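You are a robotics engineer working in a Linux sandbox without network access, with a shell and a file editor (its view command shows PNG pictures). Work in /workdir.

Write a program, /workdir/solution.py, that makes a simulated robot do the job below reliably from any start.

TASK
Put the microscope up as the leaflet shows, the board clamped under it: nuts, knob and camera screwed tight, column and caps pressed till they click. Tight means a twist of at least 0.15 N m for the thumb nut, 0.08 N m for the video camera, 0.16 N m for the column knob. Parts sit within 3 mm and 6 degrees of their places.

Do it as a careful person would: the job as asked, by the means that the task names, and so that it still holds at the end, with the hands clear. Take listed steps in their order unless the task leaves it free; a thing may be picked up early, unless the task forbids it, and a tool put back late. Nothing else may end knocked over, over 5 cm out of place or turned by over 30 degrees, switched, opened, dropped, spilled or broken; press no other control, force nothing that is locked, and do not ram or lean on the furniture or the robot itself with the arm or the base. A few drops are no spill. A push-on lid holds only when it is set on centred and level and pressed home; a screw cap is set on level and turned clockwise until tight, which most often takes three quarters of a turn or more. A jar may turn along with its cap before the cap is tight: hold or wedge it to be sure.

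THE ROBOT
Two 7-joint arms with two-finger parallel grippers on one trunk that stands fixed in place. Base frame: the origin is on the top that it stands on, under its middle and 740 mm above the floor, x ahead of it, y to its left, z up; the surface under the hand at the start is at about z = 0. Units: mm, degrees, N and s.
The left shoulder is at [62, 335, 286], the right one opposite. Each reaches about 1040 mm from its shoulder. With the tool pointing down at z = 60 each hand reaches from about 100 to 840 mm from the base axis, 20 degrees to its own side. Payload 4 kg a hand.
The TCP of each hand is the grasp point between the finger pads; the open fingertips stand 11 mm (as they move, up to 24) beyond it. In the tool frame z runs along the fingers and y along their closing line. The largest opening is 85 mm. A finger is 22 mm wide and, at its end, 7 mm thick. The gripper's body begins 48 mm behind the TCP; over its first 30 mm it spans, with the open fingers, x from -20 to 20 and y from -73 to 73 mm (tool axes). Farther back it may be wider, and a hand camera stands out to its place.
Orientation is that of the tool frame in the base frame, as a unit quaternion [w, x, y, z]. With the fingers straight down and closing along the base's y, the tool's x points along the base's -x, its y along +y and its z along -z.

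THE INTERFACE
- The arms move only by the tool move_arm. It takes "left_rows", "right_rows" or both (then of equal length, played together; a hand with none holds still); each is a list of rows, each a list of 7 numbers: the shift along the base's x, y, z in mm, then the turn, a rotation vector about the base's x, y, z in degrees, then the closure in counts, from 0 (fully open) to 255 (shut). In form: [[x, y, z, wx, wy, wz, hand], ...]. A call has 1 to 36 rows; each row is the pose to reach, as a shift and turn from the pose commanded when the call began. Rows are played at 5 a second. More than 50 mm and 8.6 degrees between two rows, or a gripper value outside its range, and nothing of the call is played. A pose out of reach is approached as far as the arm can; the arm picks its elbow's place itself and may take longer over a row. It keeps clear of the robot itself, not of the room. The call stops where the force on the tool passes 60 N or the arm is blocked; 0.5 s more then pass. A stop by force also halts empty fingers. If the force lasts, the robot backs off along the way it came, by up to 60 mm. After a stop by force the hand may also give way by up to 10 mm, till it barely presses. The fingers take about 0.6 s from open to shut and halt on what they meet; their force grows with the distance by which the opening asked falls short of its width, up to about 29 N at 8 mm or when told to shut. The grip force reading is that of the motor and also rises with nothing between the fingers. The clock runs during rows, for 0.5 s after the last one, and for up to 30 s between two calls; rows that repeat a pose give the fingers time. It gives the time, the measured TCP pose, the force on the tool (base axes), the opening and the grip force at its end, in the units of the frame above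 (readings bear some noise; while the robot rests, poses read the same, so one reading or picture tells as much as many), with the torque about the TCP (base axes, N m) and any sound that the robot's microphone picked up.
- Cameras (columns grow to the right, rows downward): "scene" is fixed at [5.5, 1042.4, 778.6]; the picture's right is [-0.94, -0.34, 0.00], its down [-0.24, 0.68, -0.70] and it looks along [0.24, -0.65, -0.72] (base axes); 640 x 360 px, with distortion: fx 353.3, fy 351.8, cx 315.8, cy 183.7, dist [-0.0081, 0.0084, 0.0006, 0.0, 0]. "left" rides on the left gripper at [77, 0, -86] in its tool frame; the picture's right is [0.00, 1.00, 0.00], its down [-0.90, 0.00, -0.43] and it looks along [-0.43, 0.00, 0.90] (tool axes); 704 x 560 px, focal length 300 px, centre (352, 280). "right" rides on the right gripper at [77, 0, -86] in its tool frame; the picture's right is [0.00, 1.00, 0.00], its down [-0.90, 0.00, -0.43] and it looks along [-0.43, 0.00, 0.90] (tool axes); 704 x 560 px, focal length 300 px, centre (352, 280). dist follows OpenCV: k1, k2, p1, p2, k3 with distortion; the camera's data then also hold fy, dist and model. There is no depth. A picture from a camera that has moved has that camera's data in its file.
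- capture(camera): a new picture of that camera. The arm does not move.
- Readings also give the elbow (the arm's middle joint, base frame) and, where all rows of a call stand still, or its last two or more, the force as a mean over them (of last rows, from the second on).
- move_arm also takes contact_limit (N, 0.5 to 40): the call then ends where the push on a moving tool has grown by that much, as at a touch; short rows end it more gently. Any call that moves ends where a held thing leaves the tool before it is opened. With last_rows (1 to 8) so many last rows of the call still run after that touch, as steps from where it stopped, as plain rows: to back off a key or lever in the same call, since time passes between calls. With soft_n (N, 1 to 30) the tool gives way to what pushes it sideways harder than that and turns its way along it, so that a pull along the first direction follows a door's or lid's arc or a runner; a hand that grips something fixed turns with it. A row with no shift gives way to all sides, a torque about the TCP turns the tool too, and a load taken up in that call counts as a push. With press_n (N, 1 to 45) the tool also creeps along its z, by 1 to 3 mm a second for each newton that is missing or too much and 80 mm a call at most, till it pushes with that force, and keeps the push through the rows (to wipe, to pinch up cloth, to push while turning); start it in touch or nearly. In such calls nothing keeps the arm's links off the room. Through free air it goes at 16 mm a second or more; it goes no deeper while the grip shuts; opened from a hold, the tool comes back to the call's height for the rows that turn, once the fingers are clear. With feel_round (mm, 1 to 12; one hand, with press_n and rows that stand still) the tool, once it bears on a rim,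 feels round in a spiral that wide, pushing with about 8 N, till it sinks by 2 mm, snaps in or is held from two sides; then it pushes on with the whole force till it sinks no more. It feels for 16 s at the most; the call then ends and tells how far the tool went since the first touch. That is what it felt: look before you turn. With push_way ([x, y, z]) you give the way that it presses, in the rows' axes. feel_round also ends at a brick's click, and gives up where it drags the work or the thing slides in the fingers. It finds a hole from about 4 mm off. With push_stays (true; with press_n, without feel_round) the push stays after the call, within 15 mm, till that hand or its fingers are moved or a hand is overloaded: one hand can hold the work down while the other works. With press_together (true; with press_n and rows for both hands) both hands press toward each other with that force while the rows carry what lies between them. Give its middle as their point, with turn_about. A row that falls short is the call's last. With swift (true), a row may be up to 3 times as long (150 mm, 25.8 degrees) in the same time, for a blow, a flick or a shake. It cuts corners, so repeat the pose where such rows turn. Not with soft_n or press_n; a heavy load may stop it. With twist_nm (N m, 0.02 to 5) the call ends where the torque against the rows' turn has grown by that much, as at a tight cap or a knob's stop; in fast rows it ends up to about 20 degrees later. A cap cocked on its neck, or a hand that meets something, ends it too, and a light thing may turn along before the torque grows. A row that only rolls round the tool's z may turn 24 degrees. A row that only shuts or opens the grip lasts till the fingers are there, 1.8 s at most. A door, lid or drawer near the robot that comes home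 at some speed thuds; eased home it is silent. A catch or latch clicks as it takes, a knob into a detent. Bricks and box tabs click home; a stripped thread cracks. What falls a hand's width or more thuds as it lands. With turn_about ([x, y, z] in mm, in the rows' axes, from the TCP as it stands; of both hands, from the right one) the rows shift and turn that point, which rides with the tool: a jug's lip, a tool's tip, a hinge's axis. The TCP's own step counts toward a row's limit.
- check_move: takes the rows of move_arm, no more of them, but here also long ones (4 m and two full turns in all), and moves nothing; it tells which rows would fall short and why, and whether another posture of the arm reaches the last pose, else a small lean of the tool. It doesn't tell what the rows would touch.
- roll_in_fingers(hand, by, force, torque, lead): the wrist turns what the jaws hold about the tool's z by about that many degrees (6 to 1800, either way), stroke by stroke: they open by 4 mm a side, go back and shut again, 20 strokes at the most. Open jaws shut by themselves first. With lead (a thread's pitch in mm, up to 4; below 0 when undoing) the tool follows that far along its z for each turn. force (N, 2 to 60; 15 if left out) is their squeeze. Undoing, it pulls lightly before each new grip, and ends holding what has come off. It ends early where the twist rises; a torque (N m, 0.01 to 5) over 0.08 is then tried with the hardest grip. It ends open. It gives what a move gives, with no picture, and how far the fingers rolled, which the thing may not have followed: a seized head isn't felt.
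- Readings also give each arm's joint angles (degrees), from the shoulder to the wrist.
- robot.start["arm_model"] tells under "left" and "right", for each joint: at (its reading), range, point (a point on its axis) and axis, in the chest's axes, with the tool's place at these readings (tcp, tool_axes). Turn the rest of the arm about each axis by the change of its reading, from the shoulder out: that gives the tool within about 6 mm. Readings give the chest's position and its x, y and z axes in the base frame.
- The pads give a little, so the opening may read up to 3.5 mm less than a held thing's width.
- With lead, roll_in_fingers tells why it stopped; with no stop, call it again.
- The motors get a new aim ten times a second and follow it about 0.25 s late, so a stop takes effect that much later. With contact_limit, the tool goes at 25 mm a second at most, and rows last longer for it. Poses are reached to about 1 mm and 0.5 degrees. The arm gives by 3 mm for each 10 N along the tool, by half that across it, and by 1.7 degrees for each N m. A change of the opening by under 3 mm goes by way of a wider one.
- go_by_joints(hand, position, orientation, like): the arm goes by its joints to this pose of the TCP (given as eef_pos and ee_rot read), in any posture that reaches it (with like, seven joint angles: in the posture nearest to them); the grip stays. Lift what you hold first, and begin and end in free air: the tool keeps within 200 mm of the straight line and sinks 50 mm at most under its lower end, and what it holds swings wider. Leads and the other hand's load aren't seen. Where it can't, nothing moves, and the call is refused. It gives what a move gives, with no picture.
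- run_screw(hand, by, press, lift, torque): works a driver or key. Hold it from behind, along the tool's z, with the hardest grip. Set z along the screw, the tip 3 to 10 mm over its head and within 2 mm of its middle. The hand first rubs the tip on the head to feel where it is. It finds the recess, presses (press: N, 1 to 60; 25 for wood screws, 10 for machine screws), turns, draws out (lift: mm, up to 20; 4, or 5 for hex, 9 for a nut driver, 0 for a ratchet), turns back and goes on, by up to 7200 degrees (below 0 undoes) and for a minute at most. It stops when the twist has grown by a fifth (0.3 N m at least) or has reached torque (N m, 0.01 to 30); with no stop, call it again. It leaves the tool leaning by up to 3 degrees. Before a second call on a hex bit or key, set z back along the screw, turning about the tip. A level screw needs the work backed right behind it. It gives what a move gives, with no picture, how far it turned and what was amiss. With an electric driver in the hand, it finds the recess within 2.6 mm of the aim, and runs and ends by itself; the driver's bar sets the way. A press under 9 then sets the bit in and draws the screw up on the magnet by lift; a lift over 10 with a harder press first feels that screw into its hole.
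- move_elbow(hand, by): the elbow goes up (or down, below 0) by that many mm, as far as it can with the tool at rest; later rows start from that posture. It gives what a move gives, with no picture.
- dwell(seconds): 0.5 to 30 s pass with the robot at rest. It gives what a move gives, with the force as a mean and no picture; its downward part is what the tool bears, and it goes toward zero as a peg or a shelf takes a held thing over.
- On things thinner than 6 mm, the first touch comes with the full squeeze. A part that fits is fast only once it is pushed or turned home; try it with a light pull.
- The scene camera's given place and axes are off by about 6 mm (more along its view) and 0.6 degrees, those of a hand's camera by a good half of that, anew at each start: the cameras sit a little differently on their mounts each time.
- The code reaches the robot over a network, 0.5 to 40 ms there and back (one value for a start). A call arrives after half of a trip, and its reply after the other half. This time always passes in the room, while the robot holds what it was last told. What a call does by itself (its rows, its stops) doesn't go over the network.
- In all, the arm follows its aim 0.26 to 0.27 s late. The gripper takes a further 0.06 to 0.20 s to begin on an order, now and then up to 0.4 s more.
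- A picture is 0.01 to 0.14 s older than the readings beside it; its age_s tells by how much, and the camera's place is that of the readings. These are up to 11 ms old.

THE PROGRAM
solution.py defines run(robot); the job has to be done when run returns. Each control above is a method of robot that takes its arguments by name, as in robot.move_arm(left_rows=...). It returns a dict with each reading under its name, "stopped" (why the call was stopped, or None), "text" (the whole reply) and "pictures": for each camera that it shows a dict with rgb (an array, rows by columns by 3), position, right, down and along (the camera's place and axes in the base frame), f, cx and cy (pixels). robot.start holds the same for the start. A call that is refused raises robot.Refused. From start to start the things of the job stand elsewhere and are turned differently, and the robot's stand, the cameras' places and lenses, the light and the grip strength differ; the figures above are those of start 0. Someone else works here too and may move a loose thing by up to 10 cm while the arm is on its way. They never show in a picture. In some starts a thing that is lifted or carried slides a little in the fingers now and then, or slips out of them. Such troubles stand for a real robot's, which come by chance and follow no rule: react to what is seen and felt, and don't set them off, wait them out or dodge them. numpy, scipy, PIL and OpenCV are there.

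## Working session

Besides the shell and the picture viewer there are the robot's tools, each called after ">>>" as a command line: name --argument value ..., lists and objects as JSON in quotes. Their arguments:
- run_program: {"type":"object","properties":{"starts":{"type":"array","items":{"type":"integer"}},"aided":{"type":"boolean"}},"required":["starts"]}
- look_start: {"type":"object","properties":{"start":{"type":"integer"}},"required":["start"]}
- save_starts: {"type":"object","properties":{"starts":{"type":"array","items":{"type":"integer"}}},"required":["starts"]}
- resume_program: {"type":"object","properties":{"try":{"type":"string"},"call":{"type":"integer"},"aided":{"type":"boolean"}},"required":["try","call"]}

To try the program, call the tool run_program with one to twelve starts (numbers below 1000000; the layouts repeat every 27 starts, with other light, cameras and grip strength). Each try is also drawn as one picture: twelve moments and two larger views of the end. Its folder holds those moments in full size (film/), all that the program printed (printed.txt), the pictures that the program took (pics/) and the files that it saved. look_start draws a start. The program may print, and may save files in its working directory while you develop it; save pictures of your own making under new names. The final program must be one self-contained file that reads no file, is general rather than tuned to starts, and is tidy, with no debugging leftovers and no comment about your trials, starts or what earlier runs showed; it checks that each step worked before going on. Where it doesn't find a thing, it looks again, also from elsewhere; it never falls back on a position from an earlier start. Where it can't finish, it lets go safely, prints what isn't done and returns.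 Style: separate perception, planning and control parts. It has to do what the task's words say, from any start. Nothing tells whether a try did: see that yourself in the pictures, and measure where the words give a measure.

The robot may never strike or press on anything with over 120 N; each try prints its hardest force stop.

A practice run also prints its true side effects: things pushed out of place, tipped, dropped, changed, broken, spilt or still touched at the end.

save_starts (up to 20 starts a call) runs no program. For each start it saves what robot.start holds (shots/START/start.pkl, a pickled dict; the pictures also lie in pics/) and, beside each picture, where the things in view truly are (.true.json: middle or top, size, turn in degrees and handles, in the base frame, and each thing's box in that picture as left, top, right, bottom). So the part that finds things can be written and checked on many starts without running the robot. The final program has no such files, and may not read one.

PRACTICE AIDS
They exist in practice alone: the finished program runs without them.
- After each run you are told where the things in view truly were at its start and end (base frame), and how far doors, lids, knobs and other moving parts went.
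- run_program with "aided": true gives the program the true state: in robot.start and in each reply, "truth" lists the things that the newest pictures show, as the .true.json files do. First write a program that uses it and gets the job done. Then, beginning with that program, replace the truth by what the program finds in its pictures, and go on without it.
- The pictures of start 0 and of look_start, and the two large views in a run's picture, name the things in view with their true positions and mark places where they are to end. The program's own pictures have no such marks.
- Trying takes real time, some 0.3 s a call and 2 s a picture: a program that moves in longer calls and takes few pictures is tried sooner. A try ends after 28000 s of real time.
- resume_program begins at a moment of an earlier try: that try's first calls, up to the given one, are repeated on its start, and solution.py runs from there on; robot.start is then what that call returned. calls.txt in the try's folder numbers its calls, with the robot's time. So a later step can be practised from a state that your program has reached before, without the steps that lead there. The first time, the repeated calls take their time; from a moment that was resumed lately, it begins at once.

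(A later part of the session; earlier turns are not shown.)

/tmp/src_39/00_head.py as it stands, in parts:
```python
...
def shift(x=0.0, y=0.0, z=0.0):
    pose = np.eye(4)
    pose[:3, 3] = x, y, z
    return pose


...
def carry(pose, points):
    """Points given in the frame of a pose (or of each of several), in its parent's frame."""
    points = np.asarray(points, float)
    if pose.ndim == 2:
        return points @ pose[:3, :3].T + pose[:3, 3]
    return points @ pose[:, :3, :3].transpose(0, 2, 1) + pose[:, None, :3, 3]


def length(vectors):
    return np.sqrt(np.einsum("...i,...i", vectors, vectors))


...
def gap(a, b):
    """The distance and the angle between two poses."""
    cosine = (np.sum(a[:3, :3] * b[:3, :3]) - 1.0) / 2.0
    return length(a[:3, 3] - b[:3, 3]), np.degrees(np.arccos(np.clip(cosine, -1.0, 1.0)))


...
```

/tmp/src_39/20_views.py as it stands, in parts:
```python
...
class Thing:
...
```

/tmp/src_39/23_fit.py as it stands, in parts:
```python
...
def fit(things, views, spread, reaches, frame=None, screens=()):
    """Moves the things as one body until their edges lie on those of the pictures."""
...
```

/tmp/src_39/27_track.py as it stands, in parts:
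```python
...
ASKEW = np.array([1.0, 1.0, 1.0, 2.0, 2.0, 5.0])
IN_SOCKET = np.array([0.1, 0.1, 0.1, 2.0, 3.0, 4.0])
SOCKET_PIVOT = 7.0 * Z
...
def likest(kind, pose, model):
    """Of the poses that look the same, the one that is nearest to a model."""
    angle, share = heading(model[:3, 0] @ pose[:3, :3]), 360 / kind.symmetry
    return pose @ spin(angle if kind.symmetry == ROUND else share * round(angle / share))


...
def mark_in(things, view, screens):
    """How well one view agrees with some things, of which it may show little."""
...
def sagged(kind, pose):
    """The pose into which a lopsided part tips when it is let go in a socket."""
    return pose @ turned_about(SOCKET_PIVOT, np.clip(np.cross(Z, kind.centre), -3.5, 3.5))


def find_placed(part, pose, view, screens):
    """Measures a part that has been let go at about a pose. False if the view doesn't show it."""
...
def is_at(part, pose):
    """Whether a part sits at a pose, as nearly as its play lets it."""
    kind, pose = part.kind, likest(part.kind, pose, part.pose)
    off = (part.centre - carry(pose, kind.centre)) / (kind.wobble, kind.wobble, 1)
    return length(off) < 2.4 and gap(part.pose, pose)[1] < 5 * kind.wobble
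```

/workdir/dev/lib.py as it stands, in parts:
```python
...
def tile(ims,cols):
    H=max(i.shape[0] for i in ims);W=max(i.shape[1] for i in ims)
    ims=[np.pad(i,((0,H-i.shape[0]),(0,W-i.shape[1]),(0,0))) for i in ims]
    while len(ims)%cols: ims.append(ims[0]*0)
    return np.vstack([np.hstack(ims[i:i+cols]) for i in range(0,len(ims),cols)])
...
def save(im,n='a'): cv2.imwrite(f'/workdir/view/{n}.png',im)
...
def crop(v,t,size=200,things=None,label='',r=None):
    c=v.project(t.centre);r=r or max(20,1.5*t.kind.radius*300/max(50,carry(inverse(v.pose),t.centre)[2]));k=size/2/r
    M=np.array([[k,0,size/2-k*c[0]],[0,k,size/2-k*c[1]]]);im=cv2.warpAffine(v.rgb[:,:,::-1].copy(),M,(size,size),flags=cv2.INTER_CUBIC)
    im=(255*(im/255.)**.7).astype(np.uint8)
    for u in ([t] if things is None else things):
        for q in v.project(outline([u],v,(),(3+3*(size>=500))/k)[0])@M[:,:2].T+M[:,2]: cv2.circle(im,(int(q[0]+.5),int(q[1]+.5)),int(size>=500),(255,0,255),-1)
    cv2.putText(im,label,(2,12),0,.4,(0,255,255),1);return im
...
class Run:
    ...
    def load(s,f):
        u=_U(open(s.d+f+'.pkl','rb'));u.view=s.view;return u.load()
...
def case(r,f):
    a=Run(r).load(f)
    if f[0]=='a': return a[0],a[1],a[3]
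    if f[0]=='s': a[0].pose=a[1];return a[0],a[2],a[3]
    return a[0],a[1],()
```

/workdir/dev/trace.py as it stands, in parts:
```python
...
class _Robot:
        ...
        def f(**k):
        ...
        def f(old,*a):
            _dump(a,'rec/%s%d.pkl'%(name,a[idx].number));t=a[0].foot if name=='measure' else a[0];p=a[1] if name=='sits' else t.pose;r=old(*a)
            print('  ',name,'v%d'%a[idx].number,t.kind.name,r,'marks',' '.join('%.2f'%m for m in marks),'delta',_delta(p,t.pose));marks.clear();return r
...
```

View /workdir/view/a.png

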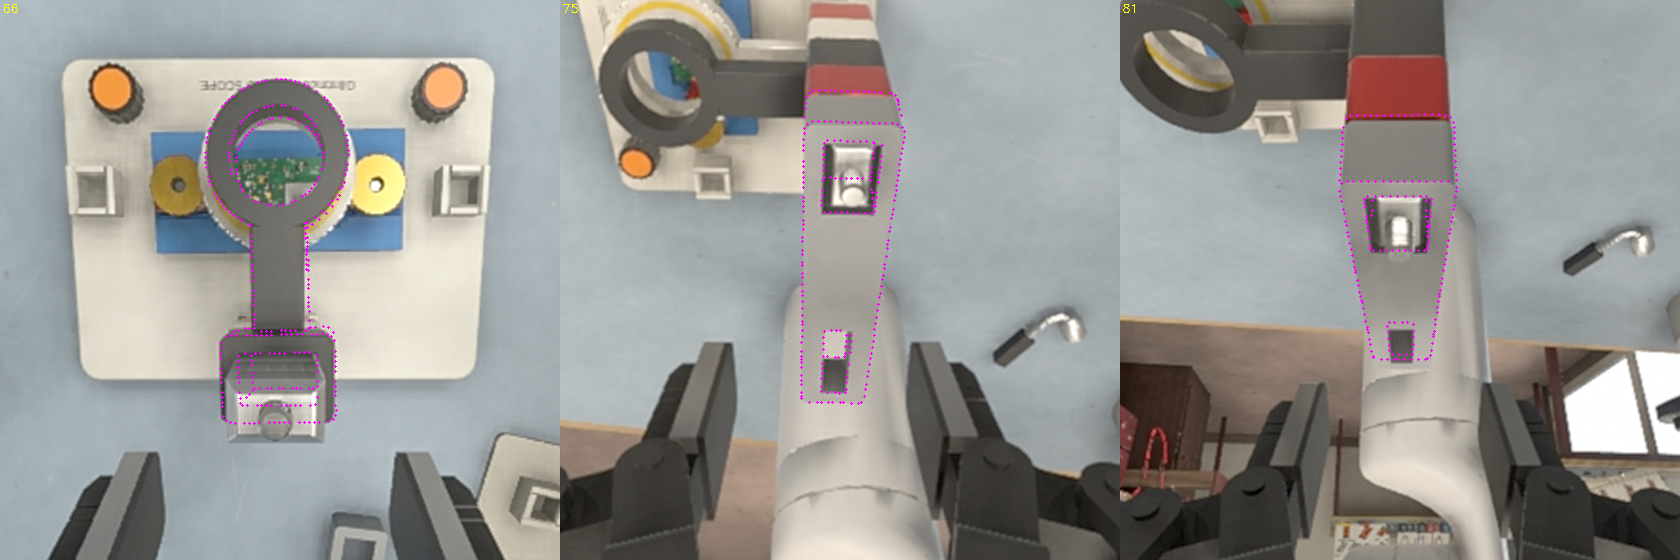

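```bash
cd /workdir; cat > /tmp/a.py <<'E'
exec(open('/workdir/dev/lib.py').read())
import re
def find_placed2(part, pose, view, screens):
    pivot = pose @ shift(*SOCKET_PIVOT)
    trials = [Thing(part.kind, start) for start in (pose, sagged(part.kind, pose), pose, part.pose)]
    for trial in trials[:2]:
        fit([trial], [view], IN_SOCKET, (10, 5, 3, 2), pivot, screens)
    for trial in trials[2:]:
        fit([trial], [view], ASKEW, (6, 3, 2), screens=screens)
    t=Thing(part.kind,pose);fit([t],[view],np.array([1,1,.3,.1,.1,1.5]),(6,3,2),screens=screens)
    return [(mark_in([u],view,screens),is_at(u,pose)) for u in [t]+trials]
for d in [f[:-8] for f in sorted(glob.glob('runs/03[0-9]_start*/log.txt'))][int(sys.argv[1])::2]:
    L=open(d+'/log.txt').read();R=Run(d[5:])
    if '036' in d[:9]: continue
    for m in re.finditer(r'sits v(\d+) [^\n]*\n([a-z ]+): ([^\n]*)',L):
        if m[3]=='done' and '039' not in d: continue
        try: t,p,v,sc=R.load('sits'+m[1])
        except Exception as e: continue
        r=find_placed2(t,p,v,sc);ok=find_placed(t,p,v,sc);off=t.centre-carry(p,t.kind.centre);ang=gap(t.pose,likest(t.kind,p,t.pose))[1]
        if m[3]!='done' or length(off/(t.kind.wobble,t.kind.wobble,1))>1.7 or ang>3.5*t.kind.wobble: print(d[5:],m[1],m[2],m[3][:20],ok and is_at(t,p),off.round(1),'%.1f'%ang,' '.join('%.2f%s'%(a,'-+'[int(b)]) for a,b in r),flush=True)
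E
export OMP_NUM_THREADS=1 OPENBLAS_NUM_THREADS=1; python /tmp/a.py 0 > /tmp/o0 & python /tmp/a.py 1 > /tmp/o1; wait; sort /tmp/o0 /tmp/o1
```

```text
030_start112 130 right side lamp the part doesn't sit True [ 0.3 -2.7 -0.9] 4.8 0.48+ 0.65+ 0.67+ 0.52+ 0.65+
030_start112 133 right side lamp the part doesn't sit False [ -1.4   9.7 -23.9] 7.6 0.07+ 0.08+ 0.06+ 0.06+ 0.30-
030_start117 112 right side lamp the part doesn't sit True [-2.1  1.1 -0.7] 4.2 0.37+ 0.52+ 0.51+ 0.26+ 0.16-
034_start223 131 left side lamp the part isn't to be True [-0.5  1.9 -0.6] 3.5 0.45+ 0.43+ 0.55+ 0.43+ 0.45+
034_start223 171 screen the part doesn't sit True [ 0.5  2.4 -0.1] 3.0 0.66+ 0.79+ 0.79+ 0.60+ 0.63-
035_start297 90 right side lamp the part isn't to be False [-0.1 -3.6  0. ] 0.3 0.07+ 0.08+ 0.07+ 0.07+ 0.07+
035_start317 105 screen the part doesn't sit True [-0.1  4.2 -0.2] 5.2 0.74+ 0.86+ 0.86+ 0.83+ 0.84+
035_start317 112 screen the part isn't to be False [-0.5 -0.3  7.4] 0.9 0.02+ 0.02+ 0.02+ 0.02+ 0.02-
037_start416 61 ring light the part doesn't sit False [-0.3 -0.1  5.4] 1.4 0.63+ 0.66+ 0.66+ 0.70- 0.76-
039_start549 86 left side lamp done True [ 2.8 -0.3 -0.7] 5.7 0.36+ 0.48+ 0.49+ 0.49+ 0.51+
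039_start558 94 left side lamp done True [ 0.  -2.8 -0.9] 5.1 0.51+ 0.54+ 0.57+ 0.58+ 0.54+
039_start563 112 left side lamp done True [-2.2 -1.6 -0.7] 5.0 0.39+ 0.59+ 0.58+ 0.37+ 0.43-
039_start563 115 screen done True [-3.5  0.6 -1.8] 1.1 0.55+ 0.57+ 0.57+ 0.57+ 0.78+
039_start563 66 lens arm the part doesn't sit False [-1.2 -0.1 -0.5] 6.5 0.71+ 0.68- 0.68- 0.73+ 0.74+
039_start563 75 screen bracket the part doesn't sit False [-0.2  0.3 -3. ] 3.5 0.49+ 0.65- 0.65- 0.65+ 0.65-
039_start563 81 screen bracket the part doesn't sit False [-0.2  0.2 -5. ] 5.7 0.56+ 0.62- 0.65- 0.69+ 0.56-
039_start563 84 screen bracket the part doesn't sit False [-0.2  0.  -2.7] 3.1 0.45+ 0.57- 0.57- 0.57+ 0.58-
039_start563 87 screen bracket done True [-0.2  0.  -2.3] 2.7 0.58+ 0.65+ 0.65+ 0.63+ 0.68-
```

```bash
cd /workdir; ./sm 039_start545 "== column call" | head -42; ./sm 039_start540 "== lower spacer" | head -32; ./sm 039_start544 "== right thumb nut" | head -24
```

```text
== column call 504 t 969 cpu 62
 PLAN column left cost 6.9 w 24 z [0 71 -71] tip [0 -2 64.9] from [468.8 380.6 7.4] 1s
 again v53 column True marks 0.82 0.83 delta [0.1 -0.4 -0.4 0.4 -0.1 0.9]
column: the column slipped out of the fingers
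== column call 517 t 998 cpu 63
 fallen v57 x4 0.71 [400 257 8] [0 -10 -0]; 0.62 [400 257 8] [0 -10 -0]; 64s
 fallen v61 x4 0.77 [400 257 8] [0 -10 -0]; 0.77 [400 257 8] [0 -10 -0]; 7s
 SEEK column [375.9 202 92.6] v61 (array([400.1, 256.7, 8]), array([-0., -1., -0]))
 PLAN column right cost 8.1 w 24 z [0 57 -82] tip [0 -2.2 63.8] from [400.1 256.7 8] 1s
 again v62 column True marks 0.75 0.73 delta [-0.1 2 -1.2 0.9 -0.1 -0.4]
 held v63 column True marks 0.50 0.50 0.50 0.50 delta [0.1 -1.4 0.5 -1.1 -0.1 0.1]
 measure v63 foot True marks 0.60 delta [1 -1.3 0 0 0 -0.1]
 lowered column to -1.2 side [-0.2 -1.8]
 measure v64 foot True marks 0.66 delta [-0.3 0.3 0 0 0 -0.1]
column: done
== lower spacer call 566 t 1159 cpu 137
 PLAN lower spacer left cost 5.1 w 28 z [-57 0 -82] tip [-1.7 0 11.8] from [393.4 330.7 12] 7s
 again v65 column spacer True marks 0.00 0.89 delta [-5.2 98.3 0 0 0 -8.7]
lower spacer: the part lies differently than it was seen
== lower spacer call 575 t 1196 cpu 145
 PLAN lower spacer left cost 5.1 w 28 z [-57 0 -82] tip [-1.7 0 9.3] from [310.4 277.7 12] 7s
 again v66 column spacer True marks 0.91 0.88 delta [-0.1 -0.1 0 0 0 -0.3]
 held v67 column spacer True marks 0.84 0.74 0.84 0.84 delta [0.1 0.1 0.9 -0.3 -0.1 0.2]
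 measure v67 foot True marks 0.65 0.13 delta [-1.9 1.1 0 0 0 0.2]
 exact column [-0.2 0 0 0 -0.1 0.2]
 lowered column spacer to 0.5 side [0 -0.1]
 measure v68 foot True marks 0.69 0.12 delta [0.4 -0.1 0 0 0 -0.1]
 exact column [-0.1 0.2 0 0 0 -0.1]
 sits v68 column spacer True marks 0.82 0.82 0.82 0.84 0.85 delta [0 -0.1 0 -0.5 0.1 0.2]
lower spacer: done
== ring light call 599 t 1242 cpu 153
 PLAN ring light right cost 3.0 w 18 z [0 26 -97] tip [0 -28.9 4.1] from [408.8 95.6 7.6] 1s
 again v69 ring light True marks 0.86 0.15 0.86 delta [0.1 -1 0 0 0 0.1]
 held v70 ring light True marks 0.73 0.73 0.73 0.73 delta [0 0.6 -0.2 0.1 0 0]
 measure v70 foot True marks 0.63 delta [1.8 -1.7 0 0 0 -0]
 exact column [0 -0.2 0 0 0 -0.2]
 lowered ring light to -0.3 side [0 -0.9]
 measure v71 foot True marks 0.64 delta [-0.1 0.9 0 0 0 0]
 exact column [0 0.2 0 0.1 -0.1 0.1]
 sits v71 ring light True marks 0.78 0.78 0.78 0.77 0.79 delta [0 0.2 0 1.3 0.2 0.2]
ring light: done
== lens arm call 634 t 1313 cpu 155
== lower spacer call 580 t 1049 cpu 73
 PLAN lower spacer left cost 4.3 w 36 z [0 -57 -82] tip [0 -1.7 9.4] from [365.2 512.4 12] 4s
 again v59 column spacer True marks 0.81 0.82 delta [0.5 -2.9 0 0 0 0.5]
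 held v60 column spacer True marks 0.62 0.62 0.55 0.66 delta [0 -0.7 0.6 -3.3 -0.2 0.1]
 measure v60 foot True marks 0.64 delta [-0.5 1.2 0 0 0 0.5]
 exact column [0 0.7 0 0 -0.1 0.1]
 lowered column spacer to 107.3 side [1.4 -0.4]
 held v61 column spacer True marks 0.68 0.69 0.73 0.68 delta [0 -0.8 -0.2 -3 0.1 0]
 measure v61 foot True marks 0.62 0.11 delta [0 0.3 0 0 0 -0.2]
 exact column [0 0.7 0 0 0 -0.1]
 lowered column spacer to 112.8 side [2.1 0.6]
 held v62 column spacer True marks 0.68 0.70 0.69 0.70 delta [0 -0.1 0 -0.1 0 0]
 measure v62 foot True marks 0.60 0.10 delta [-0.8 -0.4 0 0 0 -0.1]
 exact column [-0.1 0.5 0 0 0 0.1]
 lowered column spacer to 112.6 side [3 -0.4]
lower spacer: the part doesn't go into its place
 held v63 column spacer True marks 0.74 0.75 0.75 0.75 delta [0 -0.1 0 -0.4 0.2 -0]
 lowered column spacer to 1.3 side [0.1 -0]
== lower spacer call 661 t 1170 cpu 79
 PLAN lower spacer left cost 5.2 w 28 z [57 0 -82] tip [1.7 0 9.3] from [151.6 666.3 12] 7s
 again v64 column spacer True marks 0.91 0.91 delta [-2.1 0.2 0 0 0 -1.3]
 held v65 column spacer True marks 0.85 0.85 0.84 0.84 delta [0.1 -0.1 0.5 -0.2 0 0.1]
 measure v65 foot True marks 0.64 0.17 delta [2.2 -1.3 0 0 0 0.2]
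 exact column [-0.1 0 0 -0.1 0 -0]
 lowered column spacer to 0.7 side [0.4 -0.4]
 measure v66 foot True marks 0.70 0.19 0.12 delta [-0.4 0.5 0 0 0 -0.2]
 exact column [-0.7 0.4 0 0 0.1 0.2]
 sits v66 column spacer True marks 0.79 0.79 0.79 0.79 0.77 delta [-0.1 0 0 -0.1 0.6 -0.6]
lower spacer: done
== ring light call 692 t 1236 cpu 88
 PLAN ring light right cost 3.6 w 18 z [0 26 -97] tip [0 -28.9 4] from [282.8 146.2 7.6] 1s
 again v67 ring light True marks 0.81 0.16 0.81 delta [-0.9 -1.2 0 0 0 0]
== right thumb nut call 188 t 344 cpu 61
 PLAN right thumb nut left cost 1.9 w 24 z [0 0 -100] tip [0 0 2.5] from [360.7 631 7.1] 0s
 again v42 thumb nut True marks 0.84 0.85 delta [-0.1 0.1 0 0 0 -0]
right thumb nut: the fingers didn't get hold of the part
== right thumb nut call 198 t 362 cpu 61
 PLAN right thumb nut left cost 1.9 w 24 z [0 0 -100] tip [0 0 2.5] from [337.4 682.2 7.1] 0s
 again v43 thumb nut True marks 0.85 0.85 0.88 delta [0.5 -0.1 0 0 0 -0]
 held v44 thumb nut True marks 0.83 0.82 0.82 0.83 delta [-0.1 0 0.6 -0.3 1 -0]
 measure v44 foot True marks 0.67 delta [0.1 -0.7 0 0 0 0.1]
 lowered thumb nut to 0.8 side [0 -0.4]
 measure v45 foot True marks 0.71 0.31 delta [0.1 0.8 0 0 0 0.1]
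 measure v46 foot True marks 0.65 delta [0.1 -0.9 0 0 0 -0]
right thumb nut: done
== left thumb nut call 327 t 594 cpu 63
 PLAN left thumb nut left cost 1.9 w 24 z [0 0 -100] tip [0 0 2.5] from [360.6 631.1 7.1] 0s
 again v47 thumb nut True marks 0.00 0.93 delta [83.6 8.2 0 0 0 0]
left thumb nut: the part lies differently than it was seen
== left thumb nut call 330 t 598 cpu 64
 PLAN left thumb nut left cost 2.0 w 24 z [0 0 -100] tip [0 0 2.5] from [431.4 676.2 7.1] 0s
 again v48 thumb nut True marks 0.85 0.86 delta [-0.6 0.2 0 0 0 0]
 held v49 thumb nut True marks 0.84 0.84 0.86 0.85 delta [-0.1 -0.1 0.7 -0.3 0.3 -0]
 measure v49 foot True marks 0.72 0.45 delta [0.4 -0.2 0 0 0 0.1]
 lowered thumb nut to 2.6 side [0.4 0.5]
 measure v50 foot True marks 0.68 0.23 delta [-0.6 1 0 0 0 -0.3]
```

```bash
cd /workdir; cat > /tmp/a.py <<'E'
exec(open('/workdir/dev/lib.py').read())
t,v,sc=case('039_start563','again88');a=crop(v,t,420,r=110)
t,v,sc=case('039_start563','held90');b=crop(v,t,420,r=110)
t,v,sc=case('039_start544','again42');c=crop(v,t,420,r=110)
save(tile([a,b,c],3))
E
python /tmp/a.py; ./lg 039_start544 190 198; ./sm 039_start551 | grep -A14 "slipped" | head -50;  ./sm 039_start545 | grep -B5 -A14 "as it is held"
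```

```text
 #190 351 l J -> [361.6 630.3 96.9] F [1.6 -0.4 -0.4] Tz 0.00 op 85.0 g0 q3 2 
 again v42 thumb nut True marks 0.84 0.85 delta [-0.1 0.1 0 0 0 -0]
 #192 352 l 1x[0 0 0 0 0 0 134] -> [361.8 630.2 96.8] F [-0.1 0 0.6] Tz -0.02 op 40.5 g0 q3 2 
 #193 353 l 1x[-1.2 0.9 -8.2 0 0.1 0.1 134] -> [360.5 631 87.9] F [-0.1 0.5 0.4] Tz -0.02 op 40.5 g0 q3 2 
 #194 356 l 15x[0.1 0.1 -57.3 0 0.1 0.1 134] conta=3.5 -> [360.5 631 31] F [-0.3 0.3 -0.3] Tz 0.00 op 40.5 g0 q3 2 
 #195 358 l 4x[0.1 0.1 -4.4 0 0 0.1 134] conta=3.5 -> [360.9 631.2 26.3] F [-0.5 -0.5 -1.1] Tz 0.00 op 40.5 g0 q3 2 
 #196 359 l 1x[0 0 0 0 0 0 255] -> [360.8 631.3 26.2] F [0.7 -0.5 0] Tz 0.03 op 0.2 g27 q3 2 
 #197 360 l 1x[0 0 0 0 0 0 134] -> [360.8 631.3 26.2] F [0.6 0 0.2] Tz -0.02 op 40.1 g0 q3 2 
 #198 362 l 9x[0 0 70 0 0 0 134] -> [360.5 630.7 97.2] F [0.3 -0.7 0.1] Tz -0.03 op 40.1 g0 q3 1 
right thumb nut: the fingers didn't get hold of the part
== right thumb nut call 198 t 362 cpu 61
 PLAN right thumb nut left cost 1.9 w 24 z [0 0 -100] tip [0 0 2.5] from [337.4 682.2 7.1] 0s
stage plate: the stage plate slipped out of the fingers
== stage plate call 76 t 166 cpu 48
 fallen v31 x4 0.72 [361 405 4] [0 0 10]; 0.72 [361 405 4] [0 0 10]; 4s
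 fallen v35 x4 0.73 [361 405 4] [0 0 10]; 0.73 [361 405 4] [0 0 10]; 3s
 SEEK stage plate [360.5 405.1 48.2] v35 (array([361.1, 405.1, 4.3]), array([-0., -0., 1]))
 PLAN stage plate left cost 3.2 w 54 z [12 0 -99] tip [1.2 0 2.5] from [361.1 405.1 4.3] 1s
 again v36 stage plate True marks 0.76 0.76 delta [0.4 0.7 0 0 0 0.1]
 held v37 stage plate True marks 0.71 0.71 0.71 0.71 delta [0.4 0.6 -1.1 0.1 -0.1 -0.1]
 measure v37 foot True marks 0.72 delta [-1.3 -0.1 0 0 0 -0.1]
 lowered stage plate to -0.9 side [0 -0.2]
 measure v38 foot True marks 0.68 delta [-0.2 0 0 0 0 -0]
 sits v38 stage plate True marks 0.66 0.66 0.66 0.70 0.70 delta [-0.1 -0.1 0 -0.2 0.6 0.2]
stage plate: done
== logic board call 119 t 269 cpu 58
 PLAN logic board right cost 3.7 w 28 z [0 0 -100] tip [0 0 0.4] from [347.9 295.5 14.1] 0s
--
left thumb nut: the thumb nut slipped out of the fingers
== left thumb nut call 360 t 689 cpu 64
 fallen v56 x4 0.72 [345 137 5] [0 0 -10]; 0.62 [345 137 5] [1 0 -10]; 3s
 fallen v60 x4 0.74 [345 137 5] [0 0 -10]; 0.73 [345 137 5] [0 0 -10]; 1s
 SEEK thumb nut [301.8 59.1 82.1] v60 (array([344.8, 137.2, 5.4]), array([0., 0., -1]))
 PLAN left thumb nut VIA [312.9 159.1 12.1] right cost 27.7 w 24 z [-91 0 42] tip [-3.4 0 1.3] from [344.8 137.2 5.4] 7s
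 again v61 thumb nut True marks 0.69 0.69 delta [-1.1 -0.3 0 0.1 0.2 0]
left thumb nut: the part can't be put in its place as it is held
== left thumb nut call 408 t 817 cpu 76
 fallen v65 x4 0.39 [317 169 12] [10 0 -0]; 0.33 [317 169 13] [10 0 -0]; 3s
 fallen v69 x4 0.46 [317 169 12] [10 0 0]; 0.44 [317 169 12] [10 0 -0]; 1s
 SEEK thumb nut [318.3 160.2 13.3] v69 (array([317.4, 169.1, 12.1]), array([1., 0., 0]))
 PLAN left thumb nut left cost 10.4 w 24 z [-82 0 -57] tip [-4.6 0 11.5] from [317.4 169.1 12.1] 0s
 again v70 thumb nut True marks 0.72 0.73 delta [-0.1 0.4 -1 -2.2 -1.6 0]
 held v71 thumb nut True marks 0.76 0.78 0.74 0.77 delta [0.1 0.3 -1.1 0.2 -0.4 -0]
 measure v101 foot True marks 0.59 0.04 delta [1.7 0.3 0 0 0 -0.4]
 lowered side lamp to 11.7 side [-3.2 2.5]
 held v102 side lamp True marks 0.11 0.38 0.24 0.38 delta [-0.1 16.6 4 29.6 0.2 0.1]
 held v103 side lamp True marks 0.14 0.31 0.37 0.28 delta [0.1 16.3 4.1 29.3 -0.4 -0.1]
 measure v103 foot True marks 0.62 0.04 delta [-0.2 0.1 0 0 0 0]
left side lamp: the part can't be put in its place as it is held
 held v104 side lamp True marks 0.39 0.52 0.52 0.53 delta [-0.1 -13.6 0.9 -11.6 0.2 0.2]
 held v105 side lamp True marks 0.40 0.53 0.53 0.53 delta [-0.1 -13.3 1.2 -11.8 0.3 0.2]
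 held v106 side lamp True marks 0.48 0.48 0.48 0.48 delta [0 0.1 0.1 -0.2 0.1 0.3]
 lowered side lamp to -1.1 side [0.1 0.3]
== left side lamp call 1211 t 2407 cpu 299
 PLAN left side lamp left cost 6.9 w 12 z [0 -82 -57] tip [0 0.5 28] from [260 -120 7.8] 0s
 again v107 side lamp True marks 0.58 0.03 0.58 delta [0.5 1.1 -0.8 1.2 -0.1 -0.5]
 held v108 side lamp True marks 0.56 0.57 0.58 0.58 delta [0.3 -1.1 -0.7 -1.8 -0.7 -0.2]
 measure v108 foot True marks 0.55 0.05 delta [-1.5 -3.3 0 0 0 0.3]
 lowered side lamp to -1.0 side [-1.9 -2.4]
 measure v109 foot True marks 0.55 delta [0.2 0.4 0 0 0 0.7]
 sits v109 side lamp True marks 0.48 0.49 0.49 0.46 0.43 delta [0.4 0 0 -0.4 -3 2.4]
left side lamp: done
== screen call 1257 t 2492 cpu 301
```

View /workdir/view/a.png

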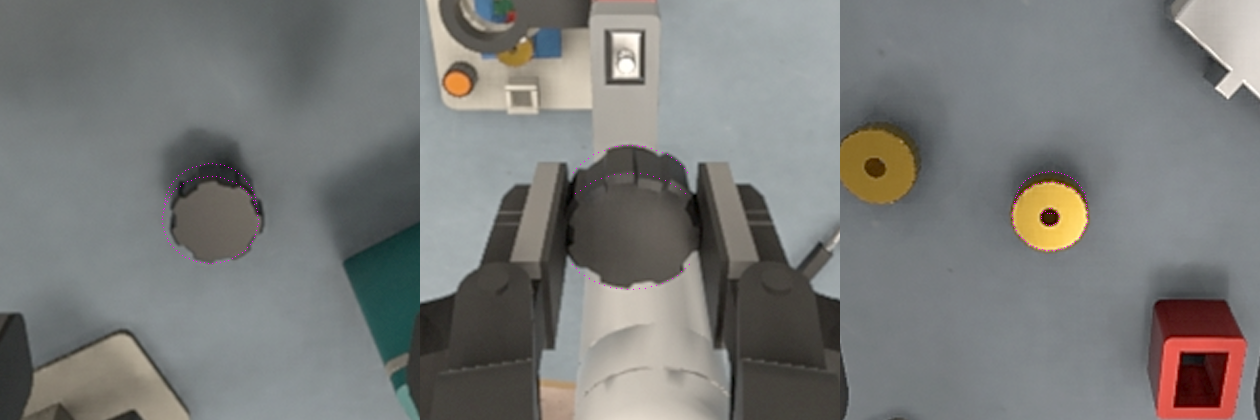

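```bash
cd /workdir; ls; wc -l src/*.py; grep -n "is_at" src/*.py; sed -n '/^def is_at/,/^def /p' src/27_track.py
```

```text
ctx
dev
dims.txt
lg
mk
pics
runs
shots
sm
solution.py
src
start0
tr
view
   239 src/00_head.py
   301 src/10_kit.py
   120 src/15_arm.py
   266 src/20_views.py
   118 src/23_fit.py
   239 src/25_find.py
   204 src/27_track.py
   208 src/30_routes.py
   364 src/35_grasps.py
   232 src/40_control.py
   152 src/45_skills.py
   408 src/50_job.py
  2851 total
src/27_track.py:200:def is_at(part, pose):
src/50_job.py:163:            if is_at(part, goal.pose) and not (step.clicks or step.thread):
src/50_job.py:290:            if not is_at(part, goal):
def is_at(part, pose):
    """Whether a part sits at a pose, as nearly as its play lets it."""
    kind, pose = part.kind, likest(part.kind, pose, part.pose)
    off = (part.centre - carry(pose, kind.centre)) / (kind.wobble, kind.wobble, 1)
    return length(off) < 2.4 and gap(part.pose, pose)[1] < 5 * kind.wobble
```

```bash
cd /workdir; cat src/50_job.py
```

```text
# ======================================================================================
# The job
# ======================================================================================

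TRIES_PER_STEP = 14


class Scout:
    """Takes the hand cameras round the table to learn where things are."""

    def __init__(self, body):
        self.body, self.room = body, body.room
        self.views = []         # those of the survey
        self.finds = []         # where parts were found that no hand has got hold of since

    def view_from(self, hand, joints):
        """A view from a posture, or None if that isn't over the table or has no room."""
        if self.room.table.depth_of(chain(hand, joints)[2][:3, 3]) < -40:
            return None
        arm = self.body.use(hand)
        return self.body.look(arm) if self.body.visit(arm, joints) else None

    def survey(self):
        """Finds the table, the kit on it and whatever else stands there."""
        body, room, views = self.body, self.room, self.views
        for arm in body.arms.values():
            arm.rise(max(0.0, LOOKING_HEIGHT - arm.pose[2, 3]))
        for offset in (0.0, 0.5):
            for hand in ("right", "left"):
                for joints in survey_postures(hand, offset):
                    views += filter(None, [self.view_from(hand, joints)])
                    room.table = Table(body.first_views + views)
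            things = find_kit(views, room.table)
            kinds = [thing.kind for thing in things]
            if all(kinds.count(kind) == count for kind, count in LAID_OUT.items()
                   if kind is not LEAFLET):
                break
        for thing in things:
            pieces = COMES_WITH.get(thing.kind, [(thing.kind, np.eye(4))])
            room.things += [Thing(kind, thing.pose @ place) for kind, place in pieces]
        room.clutter, room.surveyed = find_clutter(views, room.table, room.things), True

    def views_round(self, place, height, hands):
        """Views of a place from up to four sides, taken with the tool about so high above it."""
        postures = {hand: postures_round(hand, place, height) for hand in hands}
        postures = {hand: [side[self.body.has_room(self.body.arms[hand], side)] for side in sides]
                    for hand, sides in postures.items()}
        hand = max(hands,
                   key=lambda hand: sum(map(len, postures[hand])) / 8 - self.body.tolls()[hand])
        arm = self.body.use(hand)
        return [self.body.look(arm) for side in postures[hand]
                if any(self.body.travel(arm, joints) for joints in side[:3])]

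    def sweeps(self, near, hands):
        """Sets of views, each with a place that it shows: first round one, then farther off."""
        yield self.views_round(near * (1, 1, 0), LOOKING_HEIGHT - 40, hands), near
        stops = [(hand, joints) for hand in hands for offset in (0.0, 0.5)
                 for joints in survey_postures(hand, offset)]
        places = np.array([chain(*stop)[2][:3, 3] for stop in stops])
        left = [k for k in np.argsort(length(places - near))
                if self.room.table.depth_of(places[k]) > -40]
        while left:
            own = [k for k in left if stops[k][0] == stops[left[0]][0]]
            group = sorted(own, key=lambda k: length(places[k] - places[own[0]]))[:4]
            left = [k for k in left if k not in group]
            views = [self.view_from(*stops[k]) for k in group]
            yield list(filter(None, views)), places[group].mean(0)

    def seek_foot(self, near, hand):
        for views, _ in self.sweeps(near, [hand]):
            for foot, mark in Finder(views, self.room.table).find(FOOT, 1, []) if views else ():
                if mark > CONVINCING:
                    return foot
        raise DeadEnd("the foot isn't to be found")

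    def sightings(self, kind, near, guesses, hands):
        """Whatever looks like a part that has gone astray, with the views that show it.

        What stood there already at the survey comes last."""
        old = []
        for views, place in self.sweeps(near, hands):
            for thing, mark in find_fallen(kind, views, self.room, place, guesses):
                aside = length((thing.centre - near)[:2]) > 30
                if aside and (agreement(thing, self.views) or 0.0) > mark / 3:
                    old.append((mark, thing, views))
                else:
                    yield thing, views
        yield from (entry[1:] for entry in sorted(old, key=lambda entry: -entry[0])[:8])

    def seek(self, kind, near, guesses):
        """Looks for a part that has gone astray, and makes sure of it from close by."""
        hands = [hand for hand in HANDS if self.body.cameras[hand].calibrated] or HANDS
        checked = []
        for rough, views in self.sightings(kind, near, guesses, hands):
            place = rough.centre
            if sum(length(place - spot) < 40 for spot in 2 * checked + self.finds) > 1:
                continue
            checked.append(place)
            views = self.views_round(place, 90 + kind.radius, hands) or views
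            for thing, mark in find_fallen(kind, views, self.room, place, [rough.pose], 50.0)[:1]:
                if mark > RECOGNISED:
                    self.finds.append(thing.centre)
                    return thing
        return None


class Job:
    """Fits the parts one by one and mends what goes wrong on the way."""

    def __init__(self, robot):
        self.body = Body(robot)
        self.room, self.scout = self.body.room, Scout(self.body)
        self.assembly = None
        self.done = []
        self.last_seen = {}     # for each kind, the part that went astray as it was last known
        self.turns = {}         # for each step, how far its part has been screwed on
        self.aim = None         # the tool pose that was last aimed for

    def carry_out(self):
        self.begin()
        for phase in PHASES:
            self.work_through(phase)
            try:
                self.make_room()
            except Trouble as trouble:
                print(f"making room: {trouble}")
                self.recover(trouble)

    def begin(self):
        self.scout.survey()
        feet = [thing for thing in self.room.things if thing.kind is FOOT]
        if not feet:
            raise Trouble("the foot isn't to be found")
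        self.assembly = Assembly(feet[0])

    def work_through(self, phase):
        """Does the steps of one phase; one that is barred for now is put off."""
        step, put_off = None, []
        for tries_left in range(TRIES_PER_STEP * len(phase), -1, -1):
            left = [step for step in phase if step not in self.done]
            if not left:
                return
            if step not in left:
                step = min(left, key=put_off.count)
            if not tries_left:
                raise DeadEnd(f"the {step.name} couldn't be fitted")
            try:
                self.advance(step)
            except Trouble as trouble:
                print(f"{step.name}: {trouble}")
                self.recover(trouble)
                if isinstance(trouble, NoWay):
                    put_off.append(step)
                    step = None

    def advance(self, step):
        """Does a step, or at least brings its part to where the next try can do it."""
        goal, fitted = self.assembly.berth_for(step), self.assembly.parts
        parts = [] if step in fitted else self.loose(goal)
        for part in parts:
            if is_at(part, goal.pose) and not (step.clicks or step.thread):
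                fitted[step], part.pose = part, goal.pose
        if step not in fitted:
            transfer = (plan_transfer(self.room, self.body.tolls(), parts, goal)
                        or self.change_sides(parts, goal))
            if not transfer:
                self.forget(parts[-1])
                raise NoWay("no hand can bring the part to its place")
            self.place(self.take(transfer), transfer.goal)
        if step in fitted:
            if step.thread:
                self.tighten(fitted[step], goal)
            self.done.append(step)
            self.room.mishaps.clear()
            print(f"{step.name}: done")

    def change_sides(self, parts, goal):
        """Plans to move the fitted lamp over if the loose one can get only into its socket."""
        for step in set(steps_with(LAMP)) & set(self.done) if goal.kind is LAMP else ():
            twin, berth = self.assembly.parts[step], self.assembly.berth_for(step)
            twin.pose = goal.pose
            helps = plan_transfer(self.room, self.body.tolls(), parts, berth)
            twin.pose = berth.pose
            transfer = helps and plan_transfer(self.room, self.body.tolls(), [twin], goal)
            if transfer:
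                del self.assembly.parts[step]
                self.done.remove(step)
                return transfer
        return None

    def forget(self, part):
        self.room.things.remove(part)
        self.last_seen[part.kind] = part

    def loose(self, berth):
        """The parts for a berth that aren't fitted yet; seeks one if one is missing."""
        kind = berth.kind
        if sum(thing.kind is kind for thing in self.room.things) < LAID_OUT.get(kind, 1):
            last = self.last_seen.get(kind, Thing(kind, berth.pose))
            on_its_way = [shift(z=rise) @ berth.pose for rise in np.arange(0, berth.travel + 5, 10)]
            found = self.scout.seek(kind, last.centre, [last.pose, *on_its_way])
            self.room.things += [found] if found else []
        parts = [thing for thing in self.room.besides(*self.assembly.things) if thing.kind is kind]
        if not parts:
            raise DeadEnd(f"the {kind.name} isn't to be found")
        return parts

    def take(self, transfer):
        """Picks a part up; gives the arm that holds it."""
        part, grasp, stance = transfer.part, transfer.grasp, transfer.take
        arm, hold, expected = self.body.use(transfer.hand), stance.likeness @ grasp.tool, part.pose
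        self.aim = part.pose @ hold
        self.body.stand_off(arm, self.aim, stance)
        seen = find_again(part, self.body.look(arm), self.room.table, self.room.besides(part))
        obstacles = Obstacles(self.room, arm.hand, without=[part])
        room = obstacles.room_for_hand(part.pose @ [hold], stance.opening,
                                       floor=transfer.source.floor)
        if max(gap(part.pose, expected)) > (8 if room.min() > -1 else 2.5):
            raise Moved("the part lies differently than it was seen")
        arm.open_to(stance.opening)
        if not close_in(arm, part.pose @ hold, grasp.width):
            withdraw(arm, stance.opening)
            if not seen:
                raise Lost(part, "the part is neither to be seen nor to be felt where it was")
            raise Trouble("the fingers didn't get hold of the part")
        self.scout.finds.clear()
        off = inverse(part.pose @ hold) @ arm.pose
        hold = hold @ shift(off[0, 3], 0, off[2, 3]) @ spin(turn_vector(off)[1], 1)
        arm.part, arm.grasp = part, Grasp(hold, grasp.width)
        if not lift_out(arm, transfer.source.travel):
            withdraw(arm, stance.opening)
            raise Trouble("the part doesn't come free")
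        return arm

    def check_grasp(self, arm):
        """Measures how the part sits in the fingers, twice if it has slid. Gives the last view."""
        for last in (False, True):
            view, expected = self.body.look(arm), arm.part.pose
            seen = find_held(arm.part, view, arm.pose, arm.opening)
            if last or seen and max(gap(arm.part.pose, expected)) < 6:
                arm.grasp = Grasp(inverse(arm.part.pose) @ arm.pose, arm.grasp.width)
                return view
            arm.rise(40.0, WALK, contact_limit=TOUCH)

    def hover(self, arm, berth):
        """Holds the part over a berth and measures both. Gives the stance and the part's goal."""
        for _ in range(4):
            approach = Approach(self.body.obstacles(arm), berth, leeway=LEAST_ROOM)
            stance = approach.stance(arm.grasp, is_flipped(arm.joints))
            if not stance:
                raise Trouble("the part can't be put in its place as it is held")
            self.aim = berth.pose @ stance.likeness @ arm.grasp.tool
            self.body.go(arm, shift(z=berth.travel + HOVER) @ self.aim, stance.joints)
            view = self.check_grasp(arm)
            if berth.host in self.assembly.things and not self.assembly.measure(view, self.room):
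                self.find_assembly(arm)
            elif max(gap(self.aim, berth.pose @ stance.likeness @ arm.grasp.tool)) < 6:
                return stance, self.assembly.exact(berth, view, self.room.things) @ stance.likeness
        raise Trouble("the part and its place can't be brought in line")

    def find_assembly(self, arm):
        self.assembly.move_to(self.scout.seek_foot(self.assembly.foot.centre, arm.hand).pose)

    def place(self, arm, berth):
        """Puts the held part into a berth, lets go and checks that it sits there."""
        part, step = arm.part, berth.step
        for _ in range(3):
            stance, goal = self.hover(arm, berth)
            if self.insert(arm, berth, stance, goal):
                break
            if not lift_out(arm, max(0.0, goal[2, 3] + berth.travel - part.pose[2, 3])):
                if gap(part.pose, goal)[0] < 3 * SEATED:
                    break       # it has caught after all
                withdraw(arm, stance.opening)
                raise Trouble("the part has jammed on its way")
        else:
            raise Trouble("the part doesn't go into its place")
        withdraw(arm, stance.opening)
        if not step:
            part.pose = sagged(part.kind, goal) if berth.host else goal
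            return
        view = self.body.look(arm)
        self.assembly.measure(view, self.room)
        goal = self.assembly.exact(berth, view, self.room.things) @ stance.likeness
        if not (step.clicks or step.thread):
            if not find_placed(part, goal, view, self.room.besides(part)):
                raise Lost(part, "the part isn't to be seen in its place")
            if not is_at(part, goal):
                raise Trouble("the part doesn't sit in its place")
        part.pose = berth.pose
        self.assembly.parts[step] = part

    def insert(self, arm, berth, stance, goal):
        """Lowers the held part to its goal and fastens it as far as one grasp can."""
        arm.clicked = False
        height = lower_into(arm, goal @ arm.grasp.tool, berth.travel, feel=bool(berth.host))
        if berth.host and height < -MISSED and not arm.clicked:
            return False
        if berth.thread:
            self.turns[berth.step] = start_thread(arm, goal, stance.stroke, berth.thread)
            return self.turns[berth.step] > 0
        falls_home = np.clip(berth.travel / 2, SEATED, np.inf if berth.travel > 20 else 4.5)
        arrived = height < falls_home or not berth.host
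        if arrived and berth.step and berth.step.clicks:
            arrived = press_home(arm)
        arm.ease()
        return arrived

    def come_to(self, part, berth):
        """Brings a hand before a fitted part. Gives the plan to grip it, and its berth's pose."""
        transfer = Planner(self.room, self.body.tolls(), part).transfer(berth, berth, 2 * DEAR)
        if not transfer:
            raise NoWay(f"no hand can get at the {part.kind.name}")
        arm, hold = self.body.use(transfer.hand), transfer.take.likeness @ transfer.grasp.tool
        self.aim = berth.pose @ hold
        self.body.stand_off(arm, self.aim, transfer.take)
        view = self.body.look(arm)
        if not self.assembly.measure(view, self.room):
            self.find_assembly(arm)
            raise Trouble("the microscope wasn't where it was seen")
        if max(gap(berth.pose @ hold, self.aim)) > 8:
            raise Moved("the microscope stands differently than it was seen")
        arm.open_to(transfer.take.opening)
        return transfer, self.assembly.exact(berth, view, self.room.things)

    def make_room(self):
        """Draws the foot aside by its stage plate if the screen would have no room."""
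        way, step = way_aside(self.room, self.assembly), steps_with(STAGE)[0]
        if way is None:
            return
        transfer, pose = self.come_to(self.assembly.parts[step], self.assembly.berth_for(step))
        arm, grasp = self.body.arms[transfer.hand], transfer.grasp
        if close_in(arm, pose @ transfer.take.likeness @ grasp.tool, grasp.width):
            start = arm.pose
            arm.glide(shift(*way) @ start, CREEP, contact_limit=25.0)
            self.assembly.move_to(arm.pose @ inverse(start) @ self.assembly.foot.pose)
        withdraw(arm, transfer.take.opening)
        self.assembly.measure(self.body.look(arm), self.room)

    def tighten(self, part, berth):
        """Screws down a part that has been started on its thread."""
        transfer, axis = self.come_to(part, berth)
        arm, stance, width = self.body.arms[transfer.hand], transfer.take, transfer.grasp.width
        hold, step, thread = stance.likeness @ transfer.grasp.tool, berth.step, berth.thread
        tight = False
        if close_in(arm, shift(z=-thread.depth_after(self.turns[step])) @ axis @ hold, width):
            tight, self.turns[step] = screw_down(arm, axis, axis @ hold, stance, width, thread,
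                                                 self.turns[step])
            fast = tight or arm.shut_on(width) and (thread.press or holds_fast(arm))
        else:
            fast = arm.opening > width / 2
        withdraw(arm, stance.opening)
        if not fast:
            del self.assembly.parts[step]
            raise Lost(part, "the part has come off its thread")
        part.pose = berth.pose @ shift(z=-thread.depth_after(self.turns[step]))
        if not tight:
            raise Trouble("the part didn't get tight")

    def recover(self, trouble):
        """Gets the hands empty and the picture of the room right after a trouble."""
        if isinstance(trouble, Lost):
            self.forget(trouble.part)
        elif not isinstance(trouble, (Moved, NoWay)) and self.aim is not None:
            self.room.mishaps.append(self.aim)
        for arm in self.body.arms.values():
            try:
                if arm.part:
                    self.set_down(arm)
            except Lost as lost:
                self.forget(lost.part)
            if arm.closure == SHUT:
                arm.rise(HOVER, WALK)
                arm.open_to(arm.grasp.width if arm.grasp else WIDE_OPEN)

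    def set_down(self, arm):
        """Leaves the held part at a free place. If it can't be laid squarely, it is sought anew."""
        part, planner = arm.part, Planner(self.room, {}, arm.part)
        berths = (berth for berth in planner.stopovers
                  if planner.approach(arm.hand, berth).stance(arm.grasp, is_flipped(arm.joints)))
        for berth in itertools.islice(berths, 3):
            try:
                return self.place(arm, berth)
            except Trouble as trouble:
                if not arm.part:
                    raise Lost(part, str(trouble)) from None
        for tool in planner.over_free_spots(arm.grasp):
            if self.body.visit(arm, posture(arm.hand, tool, is_flipped(arm.joints))):
                break
        let_down(arm)
        return self.forget(part)

    def finish(self):
        for arm in self.body.arms.values():
            self.body.park(arm)


def run(robot):
    job = Job(robot)
    for stage in (job.carry_out, job.finish):
        try:
            stage()
        except (Trouble, DeadEnd) as trouble:
            print(f"Giving up: {trouble}.")
    missing = [step.name for step in STEPS if step not in job.done]
    print(f"Not done: {', '.join(missing)}." if missing else "The microscope is put up.")
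```

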